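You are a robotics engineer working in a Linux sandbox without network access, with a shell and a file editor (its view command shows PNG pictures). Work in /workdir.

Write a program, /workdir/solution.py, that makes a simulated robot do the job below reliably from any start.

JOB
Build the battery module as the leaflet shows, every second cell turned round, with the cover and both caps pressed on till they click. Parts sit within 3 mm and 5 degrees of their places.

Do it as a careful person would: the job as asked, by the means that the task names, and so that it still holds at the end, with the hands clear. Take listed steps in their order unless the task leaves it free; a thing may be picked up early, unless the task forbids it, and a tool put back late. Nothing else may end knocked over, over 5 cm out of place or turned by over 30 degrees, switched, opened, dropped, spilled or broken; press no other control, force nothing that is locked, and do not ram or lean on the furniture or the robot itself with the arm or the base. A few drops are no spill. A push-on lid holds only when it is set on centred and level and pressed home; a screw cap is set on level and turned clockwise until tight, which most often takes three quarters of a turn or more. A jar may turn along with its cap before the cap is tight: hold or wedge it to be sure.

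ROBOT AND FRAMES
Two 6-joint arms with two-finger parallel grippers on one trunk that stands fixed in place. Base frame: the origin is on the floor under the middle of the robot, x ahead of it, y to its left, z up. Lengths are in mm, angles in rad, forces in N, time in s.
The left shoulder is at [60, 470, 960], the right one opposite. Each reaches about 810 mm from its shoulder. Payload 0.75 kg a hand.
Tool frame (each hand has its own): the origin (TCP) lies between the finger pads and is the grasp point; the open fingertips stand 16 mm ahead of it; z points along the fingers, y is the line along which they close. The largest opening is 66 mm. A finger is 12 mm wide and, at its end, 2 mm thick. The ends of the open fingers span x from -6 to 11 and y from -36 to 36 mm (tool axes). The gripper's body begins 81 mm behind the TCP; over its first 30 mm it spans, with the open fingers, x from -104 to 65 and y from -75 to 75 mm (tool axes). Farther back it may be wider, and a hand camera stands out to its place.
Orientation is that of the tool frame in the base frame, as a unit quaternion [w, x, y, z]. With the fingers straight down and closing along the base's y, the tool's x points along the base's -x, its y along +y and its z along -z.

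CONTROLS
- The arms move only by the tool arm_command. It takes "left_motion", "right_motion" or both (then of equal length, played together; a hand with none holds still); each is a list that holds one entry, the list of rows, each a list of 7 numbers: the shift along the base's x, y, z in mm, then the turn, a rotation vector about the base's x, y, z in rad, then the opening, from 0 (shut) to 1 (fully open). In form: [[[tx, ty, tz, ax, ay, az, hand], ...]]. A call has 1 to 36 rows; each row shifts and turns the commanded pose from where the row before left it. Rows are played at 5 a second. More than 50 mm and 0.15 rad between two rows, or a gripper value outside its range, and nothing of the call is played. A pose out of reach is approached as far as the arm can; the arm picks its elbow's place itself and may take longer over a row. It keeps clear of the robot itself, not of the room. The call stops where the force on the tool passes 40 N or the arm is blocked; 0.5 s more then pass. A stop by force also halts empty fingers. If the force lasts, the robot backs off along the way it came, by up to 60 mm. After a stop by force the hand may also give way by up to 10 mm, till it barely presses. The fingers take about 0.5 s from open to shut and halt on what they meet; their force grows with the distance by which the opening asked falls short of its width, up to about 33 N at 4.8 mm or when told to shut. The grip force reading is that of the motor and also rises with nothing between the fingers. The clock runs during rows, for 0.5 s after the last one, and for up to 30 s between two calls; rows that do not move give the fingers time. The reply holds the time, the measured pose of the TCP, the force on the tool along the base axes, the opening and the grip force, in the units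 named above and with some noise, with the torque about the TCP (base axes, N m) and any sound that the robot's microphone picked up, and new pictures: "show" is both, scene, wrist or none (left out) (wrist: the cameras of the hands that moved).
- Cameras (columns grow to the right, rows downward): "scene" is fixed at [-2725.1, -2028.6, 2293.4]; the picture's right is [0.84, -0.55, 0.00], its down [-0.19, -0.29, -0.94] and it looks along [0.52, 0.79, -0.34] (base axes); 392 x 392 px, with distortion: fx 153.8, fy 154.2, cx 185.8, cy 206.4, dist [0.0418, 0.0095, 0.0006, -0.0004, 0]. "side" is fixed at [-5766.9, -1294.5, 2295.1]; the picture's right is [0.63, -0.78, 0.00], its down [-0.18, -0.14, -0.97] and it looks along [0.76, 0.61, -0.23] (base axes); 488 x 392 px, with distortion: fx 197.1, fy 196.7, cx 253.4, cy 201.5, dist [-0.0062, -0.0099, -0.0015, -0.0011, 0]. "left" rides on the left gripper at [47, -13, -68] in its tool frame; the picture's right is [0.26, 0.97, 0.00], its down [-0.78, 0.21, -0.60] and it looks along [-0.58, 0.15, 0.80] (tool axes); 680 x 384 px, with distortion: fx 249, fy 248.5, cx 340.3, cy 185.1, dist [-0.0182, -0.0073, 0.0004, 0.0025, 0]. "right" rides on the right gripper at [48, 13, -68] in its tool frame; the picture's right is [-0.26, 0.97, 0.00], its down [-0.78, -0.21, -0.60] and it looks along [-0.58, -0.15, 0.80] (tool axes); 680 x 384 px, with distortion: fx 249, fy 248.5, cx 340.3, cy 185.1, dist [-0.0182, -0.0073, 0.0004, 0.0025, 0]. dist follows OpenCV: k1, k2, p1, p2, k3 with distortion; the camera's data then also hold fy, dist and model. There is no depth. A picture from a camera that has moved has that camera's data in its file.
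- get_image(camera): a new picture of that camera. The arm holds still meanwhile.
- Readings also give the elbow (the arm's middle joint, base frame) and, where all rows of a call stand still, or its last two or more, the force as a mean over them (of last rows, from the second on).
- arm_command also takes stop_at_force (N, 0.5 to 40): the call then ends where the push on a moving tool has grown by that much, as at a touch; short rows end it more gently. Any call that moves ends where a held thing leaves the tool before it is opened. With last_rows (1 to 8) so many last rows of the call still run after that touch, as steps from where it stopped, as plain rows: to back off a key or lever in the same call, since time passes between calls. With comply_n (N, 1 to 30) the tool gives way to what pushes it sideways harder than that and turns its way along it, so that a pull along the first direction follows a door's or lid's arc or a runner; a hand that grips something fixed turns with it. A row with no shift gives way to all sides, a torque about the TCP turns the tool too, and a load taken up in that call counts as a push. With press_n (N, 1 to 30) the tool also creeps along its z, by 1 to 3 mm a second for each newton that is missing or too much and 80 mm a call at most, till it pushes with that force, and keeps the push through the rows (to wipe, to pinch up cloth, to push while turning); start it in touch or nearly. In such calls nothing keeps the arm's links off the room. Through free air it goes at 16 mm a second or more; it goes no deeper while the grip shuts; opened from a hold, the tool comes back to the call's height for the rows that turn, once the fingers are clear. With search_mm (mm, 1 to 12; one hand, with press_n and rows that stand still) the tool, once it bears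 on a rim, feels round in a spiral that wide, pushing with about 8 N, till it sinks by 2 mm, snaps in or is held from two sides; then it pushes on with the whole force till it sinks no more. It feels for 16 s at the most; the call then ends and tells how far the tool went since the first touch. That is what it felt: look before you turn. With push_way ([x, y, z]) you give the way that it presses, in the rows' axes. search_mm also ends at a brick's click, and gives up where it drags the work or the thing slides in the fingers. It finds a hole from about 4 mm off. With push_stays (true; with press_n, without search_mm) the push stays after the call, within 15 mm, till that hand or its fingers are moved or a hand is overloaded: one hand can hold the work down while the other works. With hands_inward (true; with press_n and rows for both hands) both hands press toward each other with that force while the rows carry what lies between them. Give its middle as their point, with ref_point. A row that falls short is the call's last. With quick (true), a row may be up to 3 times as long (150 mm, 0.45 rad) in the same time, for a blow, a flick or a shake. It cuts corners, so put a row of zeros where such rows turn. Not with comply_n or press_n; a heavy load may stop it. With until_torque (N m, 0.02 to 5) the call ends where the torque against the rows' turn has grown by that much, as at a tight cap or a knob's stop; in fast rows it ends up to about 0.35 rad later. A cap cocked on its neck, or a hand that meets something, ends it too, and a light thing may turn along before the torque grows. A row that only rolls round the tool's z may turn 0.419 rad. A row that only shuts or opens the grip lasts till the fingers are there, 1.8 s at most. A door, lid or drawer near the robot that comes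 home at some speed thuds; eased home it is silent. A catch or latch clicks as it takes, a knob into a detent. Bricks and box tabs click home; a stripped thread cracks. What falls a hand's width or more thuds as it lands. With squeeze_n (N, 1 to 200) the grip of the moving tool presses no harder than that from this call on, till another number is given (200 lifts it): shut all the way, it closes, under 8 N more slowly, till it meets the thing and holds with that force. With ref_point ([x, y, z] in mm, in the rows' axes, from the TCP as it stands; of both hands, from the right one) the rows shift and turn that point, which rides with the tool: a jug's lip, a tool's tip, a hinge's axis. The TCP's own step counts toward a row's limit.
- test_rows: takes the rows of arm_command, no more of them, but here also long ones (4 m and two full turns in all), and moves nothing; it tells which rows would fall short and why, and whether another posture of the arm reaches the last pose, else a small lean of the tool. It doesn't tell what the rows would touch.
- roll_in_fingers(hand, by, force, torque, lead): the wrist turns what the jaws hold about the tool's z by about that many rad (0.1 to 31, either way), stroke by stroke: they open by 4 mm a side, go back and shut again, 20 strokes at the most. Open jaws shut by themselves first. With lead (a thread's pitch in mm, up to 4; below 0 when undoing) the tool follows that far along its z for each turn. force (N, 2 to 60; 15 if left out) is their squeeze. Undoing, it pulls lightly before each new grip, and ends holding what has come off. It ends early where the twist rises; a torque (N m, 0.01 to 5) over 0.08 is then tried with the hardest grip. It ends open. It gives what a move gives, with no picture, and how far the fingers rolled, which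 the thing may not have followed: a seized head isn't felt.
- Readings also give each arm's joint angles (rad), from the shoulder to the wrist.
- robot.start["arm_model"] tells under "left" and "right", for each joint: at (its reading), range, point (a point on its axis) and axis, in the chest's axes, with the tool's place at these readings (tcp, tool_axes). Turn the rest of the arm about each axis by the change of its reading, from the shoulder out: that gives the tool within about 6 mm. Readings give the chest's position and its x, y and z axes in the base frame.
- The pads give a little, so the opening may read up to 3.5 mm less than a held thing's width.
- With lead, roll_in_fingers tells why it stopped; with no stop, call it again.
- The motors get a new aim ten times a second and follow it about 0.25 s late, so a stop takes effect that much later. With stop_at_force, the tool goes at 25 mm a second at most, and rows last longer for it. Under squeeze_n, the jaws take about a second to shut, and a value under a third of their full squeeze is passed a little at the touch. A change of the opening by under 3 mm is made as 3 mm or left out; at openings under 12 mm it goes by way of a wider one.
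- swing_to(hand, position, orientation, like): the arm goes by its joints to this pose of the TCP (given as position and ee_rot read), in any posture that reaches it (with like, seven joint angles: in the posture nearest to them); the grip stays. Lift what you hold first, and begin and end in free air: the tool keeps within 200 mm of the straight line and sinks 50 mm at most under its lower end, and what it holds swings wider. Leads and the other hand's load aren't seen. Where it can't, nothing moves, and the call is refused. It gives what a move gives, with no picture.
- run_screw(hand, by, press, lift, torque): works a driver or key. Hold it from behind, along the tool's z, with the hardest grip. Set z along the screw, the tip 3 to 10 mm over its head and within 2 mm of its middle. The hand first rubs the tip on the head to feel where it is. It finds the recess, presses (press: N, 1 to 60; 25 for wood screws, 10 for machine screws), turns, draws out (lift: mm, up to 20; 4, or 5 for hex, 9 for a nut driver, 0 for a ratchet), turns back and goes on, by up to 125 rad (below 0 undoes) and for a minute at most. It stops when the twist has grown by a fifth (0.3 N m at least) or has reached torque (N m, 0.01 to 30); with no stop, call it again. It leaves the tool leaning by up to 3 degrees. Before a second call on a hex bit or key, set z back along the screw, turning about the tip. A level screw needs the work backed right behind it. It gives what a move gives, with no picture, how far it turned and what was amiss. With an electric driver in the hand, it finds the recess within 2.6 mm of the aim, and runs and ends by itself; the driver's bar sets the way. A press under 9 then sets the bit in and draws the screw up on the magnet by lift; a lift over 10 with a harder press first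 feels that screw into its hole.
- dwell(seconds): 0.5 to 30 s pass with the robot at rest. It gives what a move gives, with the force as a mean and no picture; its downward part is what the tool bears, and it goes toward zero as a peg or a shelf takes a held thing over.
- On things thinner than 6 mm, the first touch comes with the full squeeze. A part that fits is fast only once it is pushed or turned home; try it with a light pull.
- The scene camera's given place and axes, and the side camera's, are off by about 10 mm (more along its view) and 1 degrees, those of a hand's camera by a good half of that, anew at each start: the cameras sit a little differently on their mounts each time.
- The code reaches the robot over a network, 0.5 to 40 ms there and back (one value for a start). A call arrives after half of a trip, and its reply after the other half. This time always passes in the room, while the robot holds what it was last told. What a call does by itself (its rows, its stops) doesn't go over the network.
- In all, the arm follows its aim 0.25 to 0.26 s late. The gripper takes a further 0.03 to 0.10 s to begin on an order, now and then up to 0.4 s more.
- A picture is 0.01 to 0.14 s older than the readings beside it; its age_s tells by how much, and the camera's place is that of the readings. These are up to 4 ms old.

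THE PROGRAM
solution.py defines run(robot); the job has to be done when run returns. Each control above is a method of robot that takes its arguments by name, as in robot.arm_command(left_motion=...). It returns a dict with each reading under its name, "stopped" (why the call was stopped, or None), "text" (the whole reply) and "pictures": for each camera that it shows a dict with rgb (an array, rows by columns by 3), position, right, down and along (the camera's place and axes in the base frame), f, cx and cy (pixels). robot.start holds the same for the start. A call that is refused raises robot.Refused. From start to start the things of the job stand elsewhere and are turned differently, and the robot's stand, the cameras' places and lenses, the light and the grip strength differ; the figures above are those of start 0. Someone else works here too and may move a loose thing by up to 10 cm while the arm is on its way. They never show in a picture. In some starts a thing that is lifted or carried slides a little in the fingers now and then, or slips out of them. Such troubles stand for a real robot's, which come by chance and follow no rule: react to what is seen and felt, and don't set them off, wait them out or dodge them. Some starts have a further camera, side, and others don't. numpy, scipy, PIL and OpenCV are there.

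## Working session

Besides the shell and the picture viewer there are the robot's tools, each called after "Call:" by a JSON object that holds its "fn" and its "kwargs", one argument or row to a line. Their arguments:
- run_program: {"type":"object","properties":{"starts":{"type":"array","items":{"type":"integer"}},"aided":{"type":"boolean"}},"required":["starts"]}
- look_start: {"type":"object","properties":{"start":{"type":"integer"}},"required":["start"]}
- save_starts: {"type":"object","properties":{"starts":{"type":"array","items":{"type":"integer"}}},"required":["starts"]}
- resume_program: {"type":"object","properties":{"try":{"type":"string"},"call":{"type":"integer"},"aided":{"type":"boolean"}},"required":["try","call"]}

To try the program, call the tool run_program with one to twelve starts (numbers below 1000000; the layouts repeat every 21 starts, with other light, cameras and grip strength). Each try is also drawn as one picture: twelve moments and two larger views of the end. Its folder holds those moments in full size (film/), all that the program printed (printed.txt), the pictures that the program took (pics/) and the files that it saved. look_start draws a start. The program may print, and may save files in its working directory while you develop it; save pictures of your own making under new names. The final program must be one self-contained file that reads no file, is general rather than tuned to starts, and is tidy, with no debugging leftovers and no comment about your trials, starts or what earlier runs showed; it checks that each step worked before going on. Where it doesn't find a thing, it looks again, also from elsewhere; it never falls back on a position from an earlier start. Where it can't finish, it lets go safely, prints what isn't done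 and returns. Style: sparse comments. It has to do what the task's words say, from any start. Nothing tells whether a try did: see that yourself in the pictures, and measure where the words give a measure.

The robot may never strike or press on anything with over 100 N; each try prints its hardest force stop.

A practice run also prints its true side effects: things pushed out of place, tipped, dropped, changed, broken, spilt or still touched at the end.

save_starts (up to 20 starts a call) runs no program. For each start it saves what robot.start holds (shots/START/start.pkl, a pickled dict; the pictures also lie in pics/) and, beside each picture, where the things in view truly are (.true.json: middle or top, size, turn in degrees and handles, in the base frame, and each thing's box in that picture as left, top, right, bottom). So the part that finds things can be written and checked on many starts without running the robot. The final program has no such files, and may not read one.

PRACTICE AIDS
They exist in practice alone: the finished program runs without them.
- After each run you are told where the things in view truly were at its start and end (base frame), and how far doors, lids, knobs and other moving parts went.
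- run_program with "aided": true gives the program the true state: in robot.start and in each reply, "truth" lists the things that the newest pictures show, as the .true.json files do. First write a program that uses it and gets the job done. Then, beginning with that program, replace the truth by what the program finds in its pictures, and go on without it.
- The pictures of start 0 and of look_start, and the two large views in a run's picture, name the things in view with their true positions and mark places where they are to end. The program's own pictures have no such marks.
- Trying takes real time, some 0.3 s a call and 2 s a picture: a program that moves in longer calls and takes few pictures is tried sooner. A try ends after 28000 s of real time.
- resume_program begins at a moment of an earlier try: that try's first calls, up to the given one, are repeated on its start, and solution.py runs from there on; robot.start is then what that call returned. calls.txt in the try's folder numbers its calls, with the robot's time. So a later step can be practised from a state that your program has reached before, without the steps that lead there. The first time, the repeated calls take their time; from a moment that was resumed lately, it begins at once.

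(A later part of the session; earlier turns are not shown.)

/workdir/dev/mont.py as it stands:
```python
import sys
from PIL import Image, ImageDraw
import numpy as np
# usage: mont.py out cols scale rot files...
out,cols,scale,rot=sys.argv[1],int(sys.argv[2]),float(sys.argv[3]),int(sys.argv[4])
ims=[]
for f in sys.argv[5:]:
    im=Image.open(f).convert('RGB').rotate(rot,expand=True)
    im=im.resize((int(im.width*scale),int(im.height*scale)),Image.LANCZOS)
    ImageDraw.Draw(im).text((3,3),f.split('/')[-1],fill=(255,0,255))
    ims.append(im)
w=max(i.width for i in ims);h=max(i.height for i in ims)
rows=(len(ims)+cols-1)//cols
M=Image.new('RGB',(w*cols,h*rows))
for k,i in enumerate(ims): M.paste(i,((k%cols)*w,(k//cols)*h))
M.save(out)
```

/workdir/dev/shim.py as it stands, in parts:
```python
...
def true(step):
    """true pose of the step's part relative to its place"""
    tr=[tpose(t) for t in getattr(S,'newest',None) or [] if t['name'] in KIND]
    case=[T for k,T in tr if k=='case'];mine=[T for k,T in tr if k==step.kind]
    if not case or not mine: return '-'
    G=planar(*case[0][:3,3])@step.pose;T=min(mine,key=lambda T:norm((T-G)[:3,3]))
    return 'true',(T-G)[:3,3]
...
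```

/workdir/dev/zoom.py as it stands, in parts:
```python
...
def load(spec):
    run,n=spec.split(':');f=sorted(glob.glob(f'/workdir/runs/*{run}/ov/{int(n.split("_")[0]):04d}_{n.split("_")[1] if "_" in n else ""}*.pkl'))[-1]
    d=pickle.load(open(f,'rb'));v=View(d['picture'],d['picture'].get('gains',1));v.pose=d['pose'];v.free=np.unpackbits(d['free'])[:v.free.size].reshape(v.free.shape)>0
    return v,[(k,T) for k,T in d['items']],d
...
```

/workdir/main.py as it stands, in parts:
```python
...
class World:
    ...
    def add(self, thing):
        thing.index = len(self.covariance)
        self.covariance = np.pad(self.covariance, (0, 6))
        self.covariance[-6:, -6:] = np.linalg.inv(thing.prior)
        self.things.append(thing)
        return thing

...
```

```bash
cd /workdir; P=runs/052_start3002/pics; python3 dev/mont.py /tmp/m.png 3 0.75 1 $P/162_left.png $P/171_right.png $P/176_right.png $P/180_right.png $P/195_right.png $P/199_right.png $P/210_right.png $P/212_right.png $P/214_right.png
```

```text
(no output)
```

View /tmp/m.png

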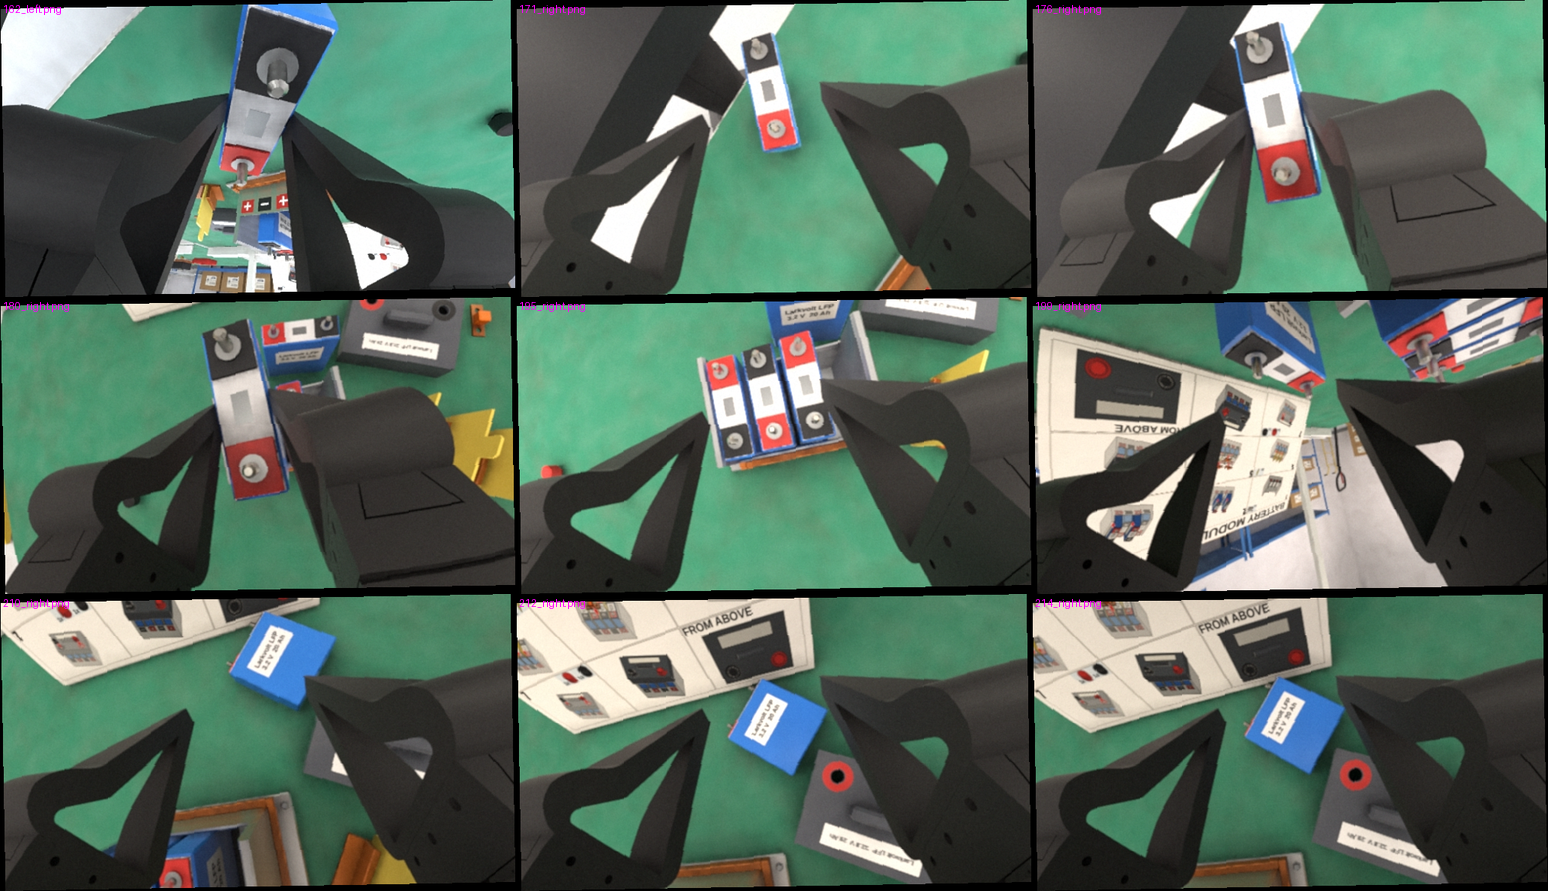

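```bash
cd /workdir; P=runs/052_start3002/pics; python3 dev/mont.py /tmp/m.png 4 0.56 0 $P/031_right.png $P/038_right.png $P/050_right.png $P/051_right.png $P/064_right.png $P/070_left.png $P/078_left.png $P/081_left.png $P/090_right.png $P/099_right.png $P/103_right.png $P/126_right.png $P/134_left.png $P/146_left.png $P/149_left.png $P/154_left.png; ls shots | tr '\n' ' '
```

```text
0 1 10 11 12 13 14 15 16 17 18 19 2 20 2107 3 4 5 5000 5001 5002 5003 5004 5005 5006 5007 5008 5009 5010 5011 5012 5013 5014 5015 5016 5017 5018 5019 5020 5021 5022 5023 5024 5025 5026 5027 5028 5029 5030 5031 5032 5033 5034 5035 5036 5037 5038 5039 5040 5041 5042 5043 5044 5045 5046 5047 5048 5049 5050 5051 5052 5053 5054 5055 5056 5057 5058 6 7 8 9 
```

View /tmp/m.png

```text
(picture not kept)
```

```bash
cd /workdir; cat src/g_plan.py
```

```text
# ---------------------------------------------------------------- planning

Grasp = namedtuple("Grasp", "pose width cost firm")
# A family of grasps of a part in some rest: the fingertips reach down to a height, with the pads over x
# or the tips so far ahead of the middle.
Grip = namedtuple("Grip", "headings width height cost x ahead tilt rest", defaults=[0, 0, None, 75, UPRIGHT])
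Tweak = namedtuple("Tweak", "lift skew spare rise", defaults=[30])
Plan = namedtuple("Plan", "cost arm thing grasp tweak goal lift final")
# Jaws that close askew turn a part into line, which brings far parts within reach.
PICKS = [Tweak(0, 0, 8)] + [Tweak(0, s * skew, spare) for skew in (0.15, 0.3, 0.45, 0.6) for s in (1, -1) for spare in (26, 9)]
ROBOT_BODY = (frame(), np.array([[(-300, 200), (-700, 700), (500, 832)]], float))
PAD, GAZE = np.array([3.5, 0, 10]), np.array([-0.5, 0, 0.86])
WEIGHT = {"cell": 5.3}
# The ways to lay a part down for a new grasp, other than upright only.
LAYS = {"separator": [Rest(0, 90), Rest(0, -90)], "link": [UPRIGHT, Rest(0, 90), Rest(0, -90)],
        "red cap": [UPRIGHT, Rest(1, 90), Rest(1, -90)], "black cap": [UPRIGHT, Rest(1, 90), Rest(1, -90)]}
SHAKY = 7.0  # a grasp that costs this much only serves to bring a part nearer


def finger_points():
    points = []
    for z in (16, 13, 10, 6, 2, -3, -8, -14, -20, -27, -34, -42, -52, -62):
        back, front, outer = -0.8 + 0.366 * (z - 16), 8.9 - 0.2 * (z - 16), min(2.3 - 0.43 * (z - 16), 28)
        for x in np.linspace(back, front if z > -45 else 30, 3 if z > -10 else 5):
            points += [(x, 0.1 * (16 - z), z), (x, outer, z)]
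        points += [(x, outer / 2, z) for x in (back, front) if z < 4]
    return np.array(points)


FINGER_POINTS = finger_points()
BODY_BALLS = np.array([(x, y, -80, 22) for x in (-12, 12) for y in (-55, -28, 0, 28, 55)]
                      + [(0, 0, z, 42) for z in (-115, -150, -185, -215)] + [(47, y, -74, 21) for y in (-13, 13)]
                      + [(x, y, -104, 26) for x in (-50, -82) for y in (-8, 8)], float)

FOREARM_BALLS = np.array([(0, 0, -z, 36) for z in (40, 85, 130, 175)], float)


def hand_balls(width, held=None):
    """Balls (x, y, z, radius) that cover the hand and what it holds, in the tool frame."""
    points = [(FINGER_POINTS + (0, width / 2, 0)) * (1, s, 1) for s in (1, -1)]
    if held:
        points.append(apply(held.pose, part_balls(held.kind)[:, :3]))
    points = np.vstack(points)
    return np.vstack([np.c_[points, np.zeros(len(points))], BODY_BALLS])


@lru_cache(None)
def part_balls(kind):
    return np.vstack([list(itertools.product(*(np.linspace(a, b, int((b - a) / 22) + 2) for a, b in extent), [0]))
                      for extent in SHAPES[kind].boxes])


def solids(world, without=()):
    return [(t.pose, t.shape.boxes) for t in world.things if t not in without] + world.boards + [ROBOT_BODY]


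def clearance(poses, balls, obstacles, table=True):
    """The least gap, 30 at most, that the balls have at each of these poses."""
    P = np.float32(apply(poses, balls[:, :3]))
    radii = np.broadcast_to(np.float32(balls[:, 3]), P.shape[:2])
    gaps = np.minimum(P[..., 2] - TABLE - radii, 30) if table else np.full(P.shape[:2], 30.0)
    for pose, boxes in obstacles:
        Q = apply(np.float32(inv(pose)), P)
        low, high = boxes[..., 0].min(0), boxes[..., 1].max(0)
        near = (np.abs(Q - (low + high) / 2) - (high - low) / 2).max(-1) < radii + 30
        d = np.abs(Q[near][:, None] - boxes.mean(2)) - np.ptp(boxes, axis=2) / 2
        d = norm(np.maximum(d, 0)) + np.minimum(d.max(-1), 0)
        gaps[near] = np.minimum(gaps[near], d.min(1, initial=99) - radii[near])
    return gaps.min(1)


def room(arm, q, balls, obstacles, table=True):
    return np.minimum(clearance(arm.pose(q), balls, obstacles, table), clearance(arm.forearm(q), FOREARM_BALLS, obstacles))


@lru_cache(None)
def grasps(kind):
    """Tool poses in the part's frame, with the width gripped and a cost."""
    across, along = (0, np.pi), (np.pi / 2, -np.pi / 2)
    round_about = np.arange(12) * np.pi / 6
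    cap = [Grip(round_about, 24, 10), Grip(round_about, 24, 4, 2, tilt=90, rest=UPSIDE_DOWN)]
    grips = {"cell": [Grip(across, 28, 83), Grip([0], 28, 83, 1.2, -12), Grip([np.pi], 28, 83, 1.2, 12)]
             + [Grip(round_about, 6.4, 101, SHAKY, x, tilt=100) for x in (POST, -POST)],
             "separator": [Grip(across, 3, 72), Grip(across, 3, 81, 0.7), Grip(along, 24, 80, 3, ahead=4, tilt=135),
                           Grip(along, 24, 80, 5, ahead=-0.7, tilt=135)],
             "link": [Grip(across, 18.2, 5), Grip(along, 16.2, 8, 0.2), Grip(along, 16.2, 6, 2, ahead=4),
                      Grip(along, 52, 7, 3, ahead=4, tilt=90, rest=UPSIDE_DOWN)],
             "cover": [Grip(along, 14, 37), Grip(across, 56, 37, 0.5)], "red cap": cap, "black cap": cap}[kind]
    found, tips = [], FINGER_POINTS[:6] * (1, 0, 1)
    for grip in grips:
        base = frame() if grip.rest == UPRIGHT else inv(shifted(rest_pose(kind, grip.rest), -TABLE * UP))
        for heading, tilt, flip in itertools.product(grip.headings, np.radians(range(0, grip.tilt + 1, 5)), (0, np.pi)):
            R, forward = tool_down(heading, tilt) @ turn(2, flip), turn(2, heading)[:, 0]
            p = (grip.x, 0, 0) - R @ PAD
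            p[2] = grip.height - (tips @ R[2]).min()
            if grip.ahead is not None:
                p += forward * (grip.ahead - ((tips @ R.T + p) @ forward).max())
            cost = grip.cost + (tilt / 0.8) ** 2 + 1.5 * (grip.width == 3 and flip > 0)
            if not SHAPES[kind].turns:  # the camera must see a cap from the side
                cost += 8 * max(abs((base[2, :3] @ R) @ GAZE) - 0.7, 0)
            found.append((base @ frame(p, R), grip.width, cost, grip.cost < SHAKY))
    return Grasp(*map(np.array, zip(*found)))


def unspun(kind, tools):
    """Tool poses in a part's frame; round a round part they are turned so that the jaws close along its y."""
    return tools if SHAPES[kind].turns else frame(R=turn(2, np.arctan2(tools[:, 0, 1], tools[:, 1, 1]))) @ tools


def strain(q, margin=0.02):
    """A cost for postures near the joints' limits; endless beyond them."""
    _, shoulder, elbow, roll, pitch, spin = np.moveaxis(q, -1, 0)
    soft = np.maximum([12 * (shoulder - 1.12), 4 * (1.1 - elbow), 8 * (0.8 - elbow), 3 * (0.55 - pitch),
                       4 * (pitch - 1.85), np.abs(spin) - 2.6], 0).sum(0)
    return np.where(slack(q) > margin, soft + 0.1 * roll ** 2, np.inf)


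def crowding(gap, least):
    return np.where(gap > least, 0.15 * np.maximum(6 - gap, 0), np.inf)


def grasp_costs(arm, kind, G, pose, obstacles, tweaks, least, wanted=True):
    """The cost of each wanted grasp of a part at this pose, and the tweak that gives it."""
    costs, chosen = np.full(len(G.cost), np.inf), np.zeros(len(G.cost), int)
    for k, tweak in enumerate(tweaks):
        raised = shifted(pose, tweak.lift * UP)
        turned = raised @ planar(0, 0, 0, tweak.skew)
        overlap = max(-clearance(turned[None], part_balls(kind), obstacles, False)[0], 0) if tweak.skew else 0
        if overlap > 22:
            continue
        T = turned @ G.pose
        q = arm.joints(T)
        reach = strain(np.array([q, arm.joints(shifted(T, (tweak.rise - tweak.lift) * UP))]), 0.02 * np.sign(least)).max(0)
        reach += 0.02 * tweak.lift + 5 * abs(tweak.skew) + 0.3 * overlap + 0.6 * arm.overload(q, WEIGHT.get(kind, 0))
        for width in np.unique(G.width[G.width < 40] if tweak.skew else G.width):
            todo = np.flatnonzero(wanted & (reach < costs) & (G.width == width))
            if len(todo):
                balls = hand_balls(min(width + 2 * tweak.spare, OPEN))
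                own = clearance(T[todo], balls, [(raised, SHAPES[kind].boxes)], False) + 3 * (not tweak.skew)
                cost = reach[todo] + crowding(np.minimum(room(arm, q[todo], balls, obstacles), own), least)
                better = cost < costs[todo]
                costs[todo[better]], chosen[todo[better]] = cost[better], k
    return costs, chosen


def staging_places(world, kind, rest, obstacles):
    """Poses on the bare mat, well clear of its edges and of other things."""
    free = cv2.distanceTransform(np.uint8(world.table & (world.mat >= 1)), cv2.DIST_L2, 5) * MAP_STEP
    T = at_rest(SHAPES[kind], rest_pose(kind, rest))
    radius = norm(apply(T, SHAPES[kind].vertices)[:, :2]).max() + 25 * (rest != UPRIGHT)
    spots = world.grid[::5, ::5][free[::5, ::5] > radius + 12]
    gaps = clearance(frame(np.c_[spots, np.full(len(spots), TABLE + 5)]), np.array([(0, 0, 0, radius)]), obstacles, False)
    return np.array([planar(x, y, 0, k * np.pi / 8) @ T for x, y in spots[gaps > 14] for k in range(16)]).reshape(-1, 4, 4)


class Planner:
    """Ways to bring a part to a step's place, straight or by way of the table."""

    def __init__(self, world, step):
        self.world, self.step, self.kind = world, step, step.kind
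        self.placing = {arm: self.finals(arm, grasps(self.kind), 0.8) for arm in world.arms}

    def finals(self, arm, G, least):
        """For each grasp, the cost of the best goal, that goal, and the lift at which to let go."""
        goals, obstacles = self.step.goals(self.world), solids(self.world, [self.step.thing])
        tweaks = [Tweak(lift, 0, 2.5, self.step.gates[0].height + 10) for lift in self.step.lifts]
        tried = [grasp_costs(arm, self.kind, G, goal, obstacles, tweaks, least, G.firm) for goal, _ in goals]
        costs = np.array([own + extra for (own, _), (_, extra) in zip(tried, goals)])
        return costs.min(0), [(goals[k][0], tweaks[tried[k][1][i]].lift) for i, k in enumerate(costs.argmin(0))]

    def picks(self, things, shunned):
        """Plans that begin with a pick, best first."""
        G, found, picking = grasps(self.kind), [], {}
        for arm, thing in itertools.product(self.world.arms, things):
            pliant = thing.upright() and thing.on_mat() and self.kind != "separator"
            tweaks = PICKS if pliant else PICKS[:1] + [Tweak(0, 0, 3)]
            cost, chosen = grasp_costs(arm, self.kind, G, thing.pose, solids(self.world, [thing]), tweaks, 2)
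            tweak = [tweaks[k] for k in chosen]
            picking[arm, thing] = cost + G.cost + shunned(arm, thing), tweak
            total, ends = picking[arm, thing][0] + self.placing[arm][0], self.placing[arm][1]
            found += [Plan(total[i], arm, thing, i, tweak[i], *ends[i], True)
                      for i in np.argsort(total)[:6] if np.isfinite(total[i])]
        if min([plan.cost for plan in found], default=np.inf) > 4:
            for (arm, thing), (cost, tweak) in picking.items():
                found += [Plan(total, arm, thing, i, tweak[i], place, 0, False)
                          for total, i, place in self.detours(arm, G, cost, thing.pose, solids(self.world, [thing]))]
        best = {(plan.arm, plan.thing, plan.grasp): plan for plan in sorted(found, key=lambda plan: -plan.cost)}
        return sorted(best.values(), key=lambda plan: plan.cost)

    def places(self, arm):
        """Plans for the part that the arm holds, best first."""
        G = Grasp(inv(arm.held.pose)[None], np.array([arm.held.width]), np.zeros(1), np.ones(1, bool))
        (cost,), (end,) = self.finals(arm, G, -0.7)
        if np.isfinite(cost):
            yield Plan(cost, arm, None, 0, None, *end, True)
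        found = self.detours(arm, G, G.cost, arm.tool(), solids(self.world))
        for total, _, place in sorted(found, key=lambda f: f[0]):
            yield Plan(total, arm, None, 0, None, place, 0, False)

    def detours(self, arm, first, costs, start, obstacles):
        """Places on the table that one of the first grasps reaches and from which the goal can be reached."""
        first, found = first._replace(pose=unspun(self.kind, first.pose)), []
        for rest in LAYS.get(self.kind, [UPRIGHT]):
            if min([cost for cost, _, _ in found], default=np.inf) > costs.min() + 12:
                found += self.stagings(arm, first, costs, start, obstacles, rest)
        return found

    def stagings(self, arm, first, costs, start, obstacles, rest):
        G, found, places = grasps(self.kind), [], staging_places(self.world, self.kind, rest, obstacles)
        lying = rest != UPRIGHT

        def leg(arm, G, own):
            down = (rest_pose(self.kind, rest) @ G.pose)[:, 2]
            own = own + np.where((down[:, 2] < -0.2) & (np.abs(down[:, 1]) < 0.1), lying * 3 * (1 + down[:, 2]), np.inf)
            distinct = np.unique(np.c_[own, G.pose.reshape(-1, 16)].round(3), axis=0, return_index=True)[1]
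            best = distinct[np.isfinite(own[distinct])][:30]
            q = arm.joints(places[:, None] @ G.pose[best])
            return (strain(q) + 0.6 * arm.overload(q, WEIGHT.get(self.kind, 0)) + own[best]).min(1, initial=np.inf)

        rough = leg(arm, first, costs)
        if np.isinf(rough).all():
            return []
        places, rough = places[np.isfinite(rough)], rough[np.isfinite(rough)]
        onward = np.min([leg(a, G, G.cost + self.placing[a][0]) for a in self.world.arms], 0)
        again = leg(arm, G, G.cost) + 15
        rough += np.minimum(onward, again) + 0.002 * norm(places[:, :2, 3] - start[:2, 3])
        for _ in range(12):
            if rough.min() == np.inf:
                break
            k = rough.argmin()
            rough[norm(places[:, :2, 3] - places[k, :2, 3]) < 30] += 0.7
            rough[k] = np.inf
            down = costs + grasp_costs(arm, self.kind, first, places[k], obstacles, [Tweak(7 * lying, 0, 4)], 3,
                                       costs < costs.min() + 3 + 6 * lying)[0]
            then = again[k]
            for a, (ends, _) in self.placing.items():
                up = grasp_costs(a, self.kind, G, places[k], obstacles, PICKS[:1], 4 - 2 * lying, np.isfinite(ends))[0]
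                then = min(then, (G.cost + ends + up).min())
            if np.isfinite(down.min() + then):
                found.append((down.min() + then + 3 + 3 * lying, down.argmin(), places[k]))
        return found


def tipped(pose, shares):
    """A fallen cell's poses as it is tipped upright about the lowest edge of its foot."""
    foot, axis = apply(pose, corners(-45, 45, -14, 14, 0, 0)), np.cross(pose[:3, 2], UP)
    edge = frame(foot[foot[:, 2] < foot[:, 2].min() + 3].mean(0))
    R = Rotation.from_rotvec(np.outer(shares, axis / norm(axis)) * np.arccos(pose[2, 2])).as_matrix()
    return edge @ frame(R=R) @ inv(edge) @ pose


def raisings(world, thing, shunned):
    """Plans that tip a fallen cell upright, or drag it to where that can be done, with its poses on the way; best first."""
    G, obstacles, weight = grasps(thing.kind), solids(world, [thing]), WEIGHT[thing.kind] / 2
    arc, middle, found = tipped(thing.pose, np.linspace(0, 1, 13)), thing.middle() * (1, 1, 0), []
    for arm in world.arms:
        costs = grasp_costs(arm, thing.kind, G, thing.pose, obstacles, [Tweak(0, 0, 6, 10)], 2)[0] + shunned(arm, thing)
        costs += ~G.firm + 3 * np.abs((thing.pose @ G.pose)[:, 2, 1])
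        use, inward = np.argsort(costs)[:40], (arm.base()[:3, 3] - middle) * (1, 1, 0)
        for pull, side, yaw in itertools.product((0, 50, 100, 150, -50), (0, 55, -55, 110, -110), np.arange(-3, 4) * 0.4):
            d = (pull * inward + side * np.cross(UP, inward)) / norm(inward)
            if arc[-1, 2, 3] > TABLE + 7 and norm(d) < 1:
                continue
            drag = np.array([planar(*middle + s * d, s * yaw) @ frame(-middle) for s in np.linspace(0, 1, 9)])
            path = np.concatenate([arc[:1], drag @ arc[1], drag[-1] @ arc])
            q = arm.joints(path[:, None] @ G.pose[use])
            total = costs[use] + (strain(q) + 3 * arm.overload(q, weight)).max(0) + 0.025 * norm(d) + 3 * abs(yaw)
            total[np.abs(np.diff(q, axis=0)).max((0, 2)) > 0.5] = np.inf
            found += [(total[k], arm, use[k], path, norm(d) + abs(yaw) > 0) for k in np.argsort(total)[:3] if np.isfinite(total[k])]
    for cost, arm, i, path, dragged in sorted(found, key=lambda f: f[0])[:600]:
        gaps = clearance(path, part_balls(thing.kind), obstacles, False)
        if (gaps.min() > min(gaps[0] - 2, 5)
                and room(arm, arm.joints(path @ G.pose[i]), hand_balls(G.width[i] + 12), obstacles).min() > 2
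                and world.on_table(path[:, :2, 3]).all()):
            yield Plan(cost, arm, thing, i, Tweak(0, 0, 6), path[:11] if dragged else arc, 0, False)


def pokes(world, point, without, favourite=None, sides=(0, 0.2, -0.2)):
    """Arms and tool poses that put the shut fingertips on a point, with the hand in line with the arm; best first."""
    found, obstacles = [], solids(world, without)
    for arm in world.arms:
        d = point - arm.base()[:3, 3]
        for side, tilt, flip in itertools.product(sides, np.radians(range(10, 65, 5)), (0, 1)):
            R = tool_down(np.arctan2(d[1], d[0]) + side, tilt) @ turn(2, flip * np.pi)
            tip = FINGER[1, 1 - flip] * (1, 0, 1)
            T = frame(point - R @ tip, R)
            q = arm.joints(np.array([T, shifted(T, 25 * UP)]))
            cost = strain(q).max() + (tilt / 0.8) ** 2 + 4 * abs(side) + 0.5 * flip + 0.5 * (arm is not favourite)
            if np.isfinite(cost):
                found.append((cost + crowding(room(arm, q[:1], hand_balls(0), obstacles)[0], 1.5), arm, T, tip))
    return [f[1:] for f in sorted(found, key=lambda f: f[0]) if np.isfinite(f[0])]


def drags(world, thing):
    """Arms, tool poses and shifts with which a fingertip on a low part slides it to a freer, nearer spot; best first."""
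    obstacles, balls = solids(world, [thing]), part_balls(thing.kind)
    R, size = thing.pose[:3, :3], thing.shape.high - thing.shape.low
    top = thing.middle() + UP * (size / 2 / (np.abs(R[2]) + 1e-6)).min()
    shifts = np.array([length * turn(2, k * np.pi / 8)[:, 0] for length in (50, 90, 130, 170) for k in range(16)])
    costs = (np.min([np.abs(norm((top + shifts - p)[:, :2]) - 430) for p in SHOULDER.values()], 0) / 60 + norm(shifts) / 150
             - clearance(frame(top + shifts), np.array([(0, 0, 0, size.max() / 2 + 40)]), obstacles, False) / 15)
    least = min(clearance(thing.pose[None], balls, obstacles, False)[0], 4) - 2
    for d in shifts[np.argsort(costs)] if top[2] < TABLE + 40 else []:
        path = shifted(thing.pose, np.linspace(0, 1, 12)[:, None] * d)
        if clearance(path, balls, obstacles, False).min() > least and world.on_table(apply(path, thing.shape.middle)[:, :2]).all():
            point = top + R @ (d @ R * (size > 60)) * 25 / norm(d)
            for arm, T, _ in pokes(world, point, [thing], sides=(0, 0.5, -0.5, 1, -1, 1.5, -1.5))[:12]:
                leg = straight(arm, T, shifted(T, d))
                if np.isfinite(strain(leg)).all() and room(arm, leg, hand_balls(0), obstacles, False).min() > 2:
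                    yield arm, T, d
                    break


def within_reach(arm, T):
    """The pose, drawn in toward the shoulder where it is too far."""
    d = apply(T, (0, 0, -HAND)) - arm.base()[:3, 3]
    level = norm(d[..., :2])
    excess = np.maximum(level - np.sqrt(np.maximum(598 ** 2 - d[..., 2] ** 2, 1)), 0)
    return shifted(T, -d * (1, 1, 0) * (excess / level)[..., None])


def postures(arm, poses):
    """The nearest that the arm gets to these poses."""
    q = arm.joints(within_reach(arm, poses))
    q[:, 4] = np.clip(q[:, 4], LOW[4], HIGH[4])
    return q


def straight(arm, A, B, weight=0.0, step=6.0):
    """Postures along a line. Where the shoulder is too weak to rise, the elbow makes up the height."""
    d, offsets = log(inv(A) @ B), arm.errors[6:12]
    count = int(max(norm(d[:3]) / step, norm(d[3:]) / 0.04)) + 1
    path = postures(arm, np.array([A @ exp(d * s) for s in np.linspace(0, 1, count + 1)]))
    for before, q in zip(path, path[1:]):
        if q[1] < before[1] and arm.overload(before, weight):
            q[:] = with_shoulder(q + offsets, before[1] + offsets[1]) - offsets
    return path


def crossings(arm, a, b, direct):
    """Ways from one posture to another: level ones first, with the hand turning either way, then straight in the joints."""
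    A, B, shoulder = arm.pose(a), arm.pose(b), arm.base()[:3, 3]
    s = np.linspace(0, 1, 41)
    ends = np.array([apply(T, (0, 0, -HAND)) - shoulder for T in (A, B)])
    r, azimuth, z = (np.interp(s, (0, 1), v) for v in (norm(ends[:, :2]), np.arctan2(ends[:, 1], ends[:, 0]), ends[:, 2]))
    wrists = [np.linspace(*ends, 41)] * direct + [np.c_[radius * np.cos(azimuth), radius * np.sin(azimuth), z]
                                                  for radius in (r, r - 70 * np.sin(np.pi * s))]
    D = B[:3, :3] @ A[:3, :3].T
    yaw = np.arctan2(D[1, 0] - D[0, 1], D[0, 0] + D[1, 1])
    for swing, wrist in itertools.product((yaw, yaw - np.copysign(2 * np.pi, yaw)), wrists):
        lean = rotvec(turn(2, -swing) @ D)
        R = turn(2, swing * s) @ Rotation.from_rotvec(lean * s[:, None]).as_matrix() @ A[:3, :3]
        yield postures(arm, frame(shoulder + wrist + HAND * R[:, :, 2], R))
    yield np.linspace(a, b, 41)


def route(world, arm, start, goal, held, width, without=()):
    """Legs of joint angles that lead clear of everything: up, across and down. None if there are none."""
    A, B, weight = arm.pose(start), arm.pose(goal), held.weight if held else 0.0
    balls, obstacles = hand_balls(width, held), solids(world, without)
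    ends = room(arm, np.array([start, goal]), balls, obstacles)
    drop = max(T[2, 3] - (apply(T, balls[:, :3])[:, 2] - balls[:, 3]).min() for T in (A, B))
    fallback = None

    def sound(path):
        change = np.diff(path, axis=0)
        return (slack(path).min() > min(slack(start), slack(goal), 0) - 0.03 and np.abs(change).max() < 0.45
                and np.minimum(change[:, 1], 0) @ (arm.overload(path[1:], weight) > RESERVE) > -0.004)

    low, high = [0, 50, 90], [135, 160, 190, 230, 280]
    for height in TABLE + drop + np.array(low + high if norm((A - B)[:2, 3]) < 120 else high + low[::-1]):
        up = straight(arm, A, shifted(A, max(height - A[2, 3], 0) * UP), weight, 12)
        down = straight(arm, shifted(B, max(height - B[2, 3], 0) * UP), B, 0, 12)
        if any(not sound(leg) or room(arm, leg, balls, obstacles).min() < min(end, 6) - 2
               for leg, end in zip((up, down), ends)):
            continue
        for across in filter(sound, crossings(arm, up[-1], down[0], bool(held))):
            T = arm.pose(across)
            travelled = np.minimum(norm(T[:, :3, 3] - T[0, :3, 3]), norm(T[:, :3, 3] - T[-1, :3, 3]))
            if (room(arm, across, balls, obstacles) > np.minimum(8 + 0.3 * travelled, 24)).all():
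                if not held or (T[:, 2, :3] @ A[2, :3]).min() > min(B[2, :3] @ A[2, :3], 0.94) - 0.01:
                    return up, across, down
                if not weight:
                    fallback = fallback or (up, across, down)
    return fallback


def retreat(world, arm, start, held, without=(), enough=np.inf):
    """Legs that draw a heavy part in along the table till the shoulder can lift it, after a step aside if need be."""
    A, balls, obstacles = arm.pose(start), hand_balls(held.width, held), solids(world, without)
    height = apply(A @ held.pose, part_balls(held.kind)[:, :3])[:, 2].min() - TABLE
    least = min(room(arm, start[None], balls, obstacles, False)[0], 8) - 2

    def clear(path):
        moved = norm((arm.pose(path) - A)[:, :2, 3])
        gaps = room(arm, path, balls, obstacles, False) - np.minimum(least + 0.2 * moved, 6)
        return (gaps > 0) & (slack(path) > -0.03) & (path[:, 2] > min(0.65, start[2] - 0.02))

    best = min(arm.overload(start, held.weight + 0.4) - 0.3, enough if held.firm else np.inf), None
    angles = (0.05, 0.1, 0.16, 0.23, 0.3, 0.4, 0.55) * held.firm
    for lift, angle, side in [(0, 0, 0), *itertools.product((15, 30, 60), angles, (1, -1))]:
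        up = straight(arm, A, shifted(A, max(lift - height, 0) * UP), held.weight)
        aside = np.linspace(up[-1], up[-1] + side * angle * np.eye(6)[0], 30)
        B = arm.pose(up[0] + aside[-1] - up[-1])
        C = shifted(B, (0.5 - height) * UP)
        legs = up, aside, np.vstack([up[::-1] + aside[-1] - up[-1], straight(arm, B, C)])
        inward = np.r_[(arm.base() - C)[:2, 3], 0]
        for bearing in (0, 0.35, -0.35, 0.7, -0.7, 0.95, -0.95) * bool(clear(np.vstack(legs)).all()):
            pull = straight(arm, C, shifted(C, turn(2, bearing) @ inward * 260 / norm(inward)))
            left = arm.overload(pull, held.weight + 0.4)
            count = np.r_[clear(pull) & world.on_table(arm.pose(pull)[:, :2, 3]), False].argmin()
            needed = max(np.r_[left == 0, True].argmax() + 1, 2 if held.firm else 9)
            if count >= needed:
                return *legs, pull[:needed]
            if count > 2 and left[count - 1] < best[0]:
                best = left[count - 1], (*legs, pull[:count])
    return best[1]


def viewpoints(world, arm, point, distances, without=()):
    """Postures, with their costs, from which the camera sees the point between the open fingers."""
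    R = np.array([tool_down(heading, tilt) @ turn(2, flip) for heading in np.arange(16) * np.pi / 8
                  for tilt in np.radians([0, 15, 30, 45]) for flip in (0, np.pi)])
    T = np.concatenate([frame(point - R @ apply(arm.mount, (0, -0.08 * d, d)), R) for d in distances])
    q, rays = arm.joints(T), apply(T, arm.mount[:3, 3]) - point
    cost = strain(q) + 3 * (1 - rays[:, 2] / norm(rays)) + norm(rays) / 150 + 0.4 * np.abs(q - arm.q).max(1)
    keep = np.flatnonzero(np.isfinite(cost) & (rays[:, 2] > 0.5 * norm(rays)))
    keep = keep[room(arm, q[keep], hand_balls(OPEN), solids(world)) > 18]
    sight = point + np.linspace(0.12, 0.8, 16)[:, None, None] * rays[keep]
    gaps = clearance(frame(sight.reshape(-1, 3)), np.zeros((1, 4)), solids(world, without), False)
    cost[keep] += 0.2 * np.maximum(10 - gaps.reshape(16, -1).min(0), 0)
    return [(cost[i], q[i], point + rays[i]) for i in keep]
```

```bash
cd /workdir; python3 - <<'E'
import json,glob
for s in (20,5018,5039):
    seen={}
    for f in glob.glob(f'shots/{s}/pics/*.true.json'):
        d=json.load(open(f))
        for t in (d if isinstance(d,list) else d.get('things',d)):
            if isinstance(t,dict): seen[t.get('name')]=(t.get('middle') or t.get('top'),t.get('turn'))
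    print(s,s%21,{k:v for k,v in seen.items() if k and ('cell' in k or 'case' in k or 'cover' in k)})
E
ls -d runs/*start* | awk -F'start' '{ if ($2%21==20) print $0}'; cat dev/rep.py | head -60
```

```text
20 20 {'slim prismatic cell': (None, None), 'cell separator': (None, None), 'module cover': (None, None), 'module case': (None, None)}
5018 20 {'slim prismatic cell': (None, None), 'cell separator': (None, None), 'module cover': (None, None), 'module case': (None, None)}
5039 20 {'slim prismatic cell': (None, None), 'cell separator': (None, None), 'module cover': (None, None), 'module case': (None, None)}
runs/008_start20
runs/037_start83
runs/042_start1007
runs/050_start2036
runs/052_start3002
import sys,glob,re,collections
for d in sorted(glob.glob(f'/workdir/runs/{sys.argv[1]}*_start*')):
    try: L=open(d+'/log.txt').read().split('\n')
    except OSError: continue
    ck=[l for l in L if ' == ' in l]
    c=collections.OrderedDict()
    for l in L:
        for k,p in (('F40','  # .*40 N'),('blocked','  # .*blocked'),('DROP','DROPPED'),('reach','TROUBLE out of reach'),('thud','heard:(?! snap$)'),('moved',' moved'),('hunt',' hunt '),('slip?',r'slip\?'),('locate',' locate '),('UNDO','UNDO'),('LYING','LYING'),('setdown','set down')):
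            if re.search(p,l): c.setdefault(k,[]).append(l.split()[0])
        m=re.search(r'TROUBLE (?!stopped|out of reach)(.*)',l)
        if m: c.setdefault(m.group(1)[:40],[]).append(l.split()[0])
    err=[l for l in L if re.match(r'\S*(Error|Stuck|Trouble)',l)]
    print('##',d.split('/')[-1],'FINISHED' if any('FINISHED' in l for l in L) else 'FAILED '+' '.join(err[-1:])[:70],'|',ck[-1] if ck else '','gates',sum(' gate ' in l for l in L))
    if c: print('    '+'; '.join(f"{k}x{len(v)}@{','.join(v[:4])}" for k,v in c.items()))
```

```bash
cd /workdir; python3 - <<'E'
import json,glob
for s in (20,5018,5039):
    seen=set()
    for f in glob.glob(f'shots/{s}/pics/*.true.json'):
        d=json.load(open(f))
        L=d if isinstance(d,list) else d.get('things',d)
        if s==20 and not seen: print(str(L[0])[:400])
        for t in L:
            if any(k in t['name'] for k in ('cell','case','cover')) and 'separ' not in t['name']:
                seen.add((t['name'][:12],)+tuple(str(v) for k,v in t.items() if k in('middle_mm','top_mm','turn_deg','middle','center','centre_mm')))
    print(s,sorted(seen))
E
grep -E "pick|place|draw|set down" runs/050_start2036/log.txt | head -24 | cut -c1-220
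```

```text
{'name': 'slim prismatic cell', 'centre': [662.0, -145.0, 795.0], 'size': [28.0, 90.0, 111.0], 'yaw': -9.0, 'tilt': 0, 'foot_top_z': [740.0, 851.0], 'box': [193, 150, 210, 164]}
20 [('module case',), ('module cover',), ('slim prismat',)]
5018 [('module case',), ('module cover',), ('slim prismat',)]
5039 [('module case',), ('module cover',), ('slim prismat',)]
22 pick cell 1 right (373.3 60.4 740.0) cost 4.4 0 8 True tilt 50 28.00 over 1.9 q2 1.12 
28 at pick [0.2 -0.2 0.4 | 0.0 -0.2 -0.2]
29 draw in [2, 30, 4, 14] aside 0.00 (0.9 1.1) (0.7 1.6)
32 drawn [1.1 -0.7 0.3 | -0.1 0.0 -0.3] (1.0 0.7 -7.0)
33 place cell 1 (547.4 -54.9 753.0) cost 2.1 15.50 True over 1.8 q2 1.07
50 placed 0.44 2.03 0.01 0.21 true (0.0 0.5 0.0)
50 pick cell 3 left (556.2 402.3 740.0) cost 4.5 0 8 False tilt 20 28.00 over 0.0 q2 1.38 
57 at pick [0.4 -0.1 0.7 | -0.2 -0.2 0.1]
59 place cell 3 (295.0 -25.0 740.0) cost 4.3 0 False over 0.0 q2 1.48
63 set down [296.5 -25.4 741.5 | -1.0 0.4 134.8]
65 pick cell 3 right (295.9 -24.8 740.0) cost 1.3 0 8 True tilt 30 28.00 over 0.0 q2 1.47 
73 at pick [0.0 0.3 0.3 | -0.0 -0.0 -0.0]
78 pick cell 3 right (298.7 -26.9 740.0) cost 1.4 0 8 True tilt 35 28.00 over 0.0 q2 1.51 
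85 at pick [-0.4 -0.6 -0.3 | -0.0 0.0 -0.2]
87 place cell 3 (545.3 -121.1 753.0) cost 0.8 0 True over 0.9 q2 1.13
109 placed 0.61 1.99 0.01 -0.18 true (0.0 0.5 0.0)
109 pick cell 2 left (479.1 92.8 740.0) cost 6.2 0 8 False tilt 25 28.00 over 0.5 q2 1.35 
117 at pick [0.6 0.5 1.0 | 0.1 -0.2 0.1]
118 draw in [2, 30, 4, 6] aside 0.00 (0.7 1.4) (0.6 1.5)
120 drawn [0.4 0.3 -0.4 | -0.2 -0.1 0.1] (0.3 0.6 -5.0)
121 place cell 2 (320.0 -25.0 740.0) cost 5.6 0 False over 0.0 q2 1.51
124 set down [321.1 -27.8 741.2 | -0.7 -0.6 -45.0]
126 pick cell 2 right (320.9 -27.0 740.0) cost 2.6 0 8 True tilt 40 28.00 over 0.0 q2 1.40 
134 at pick [1.2 -1.2 -0.3 | 0.1 -0.0 -0.2]
```

```bash
cd /workdir; python3 - <<'E'
import json,glob
for s in (20,5018,5039):
    seen=set()
    for f in glob.glob(f'shots/{s}/pics/*.true.json'):
        d=json.load(open(f))
        L=d if isinstance(d,list) else d.get('things',d)
        for t in L:
            if any(k in t['name'] for k in ('cell','case','cover','leaf')) and 'separ' not in t['name']:
                seen.add((t['name'][:12],)+tuple(t['centre'][:2])+(t['yaw'],))
    print(s,sorted(seen))
E
sed -n '/pick cell 4/,/pick separator/p' runs/050_start2036/log.txt | head -60 | cut -c1-200
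```

```text
20 [('module case', 555.0, -100.0, -90.0), ('module cover', 668.0, -300.0, 65.0), ('slim prismat', 381.0, 63.0, -85.0), ('slim prismat', 487.0, 97.0, -87.0), ('slim prismat', 562.0, 406.0, 167.0), ('slim prismat', 662.0, -145.0, -9.0)]
5018 [('module case', 555.0, -100.0, -90.0), ('module cover', 668.0, -300.0, 65.0), ('slim prismat', 381.0, 63.0, -85.0), ('slim prismat', 487.0, 97.0, -87.0), ('slim prismat', 562.0, 406.0, 167.0), ('slim prismat', 662.0, -145.0, -9.0)]
5039 [('module case', 555.0, -100.0, -90.0), ('module cover', 668.0, -300.0, 65.0), ('slim prismat', 381.0, 63.0, -85.0), ('slim prismat', 487.0, 97.0, -87.0), ('slim prismat', 562.0, 406.0, 167.0), ('slim prismat', 662.0, -144.0, -9.0)]
157 pick cell 4 right (652.7 -151.1 740.0) cost 9.8 -0.45 26 False tilt 45 28.00 over 2.8 q2 1.07 
165 at pick [0.8 -0.6 1.0 | -0.0 0.3 0.1]
166 width 27.70 [1.0 -0.8 1.4 | -0.0 0.3 0.0]
166 draw in [11, 30, 13, 20] aside -0.55 (0.9 1.1) (0.6 1.7)
171 drawn [0.2 1.6 -0.3 | 0.2 -0.0 0.0] (2.1 -0.4 -6.4)
172 slip? 0.71 0.83
172 grip 0.83 346 [8.0 0.2 0.1 | 0.3 -0.9 0.0] 27.70
172 == cell 4 t=536 cpu=72 377MB
172 place cell 4 (445.0 -625.0 740.0) cost 4.6 0 False over 0.0 q2 1.20
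174 == above t=549 cpu=73 377MB
174 slip? 0.35 0.46
174 slip? 0.46 0.84
174 grip 0.84 312 [-2.7 -0.4 -8.0 | -0.2 1.7 -0.2] 27.50
176 set down [442.9 -623.3 740.2 | 0.5 -0.1 112.6]
178 == cell 4 t=558 cpu=74 377MB
178 pick cell 4 right (443.2 -623.6 740.0) cost 1.6 0 8 True tilt 25 28.00 over 0.0 q2 2.06 
184 at pick [0.4 0.2 0.2 | 0.0 0.2 -0.1]
185 width 27.70 [0.3 0.1 0.2 | -0.0 0.2 -0.1]
186 grip 0.97 481 [0.1 -0.6 -0.2 | -0.3 -0.0 0.1] 27.70
186 == cell 4 t=578 cpu=76 377MB
186 place cell 4 (544.8 -154.4 753.2) cost 1.2 15.50 True over 0.6 q2 1.13
188 == above t=587 cpu=77 377MB
188 grip 0.94 469 [0.1 0.0 -0.0 | 0.0 -0.1 0.0] 27.70
191 gate 95 (0.0 0.0) True [-0.3 -1.5 2.1 | 0.0 -0.0 0.2] [1.2 -0.8 -7.9 | 0.6 -0.8 0.1]
195 gate 56 (0.0 0.0) True [-0.1 0.8 2.4 | -0.2 -0.0 -0.2] [1.1 1.2 -4.4 | 0.2 -0.6 -0.1]
202 gate 18 (0.0 0.0) True [-1.3 -0.7 3.1 | -0.4 -0.0 -0.1] [0.1 0.4 -4.1 | 0.0 -0.5 -0.1]
202 end [0.2 1.0 13.9 | 1.3 -0.5 -0.1] (-3.8 -3.6 -7.0)
206 placed 0.72 0.37 0.00 0.16 true (-1.0 0.5 0.0)
206 == cell 4 t=617 cpu=78 377MB
206 == separator 1 t=617 cpu=78 377MB
206 pick separator 1 right (443.8 -365.5 746.0) cost 1.4 0 8 True tilt 45 3 over 0.0 q2 1.33 
```

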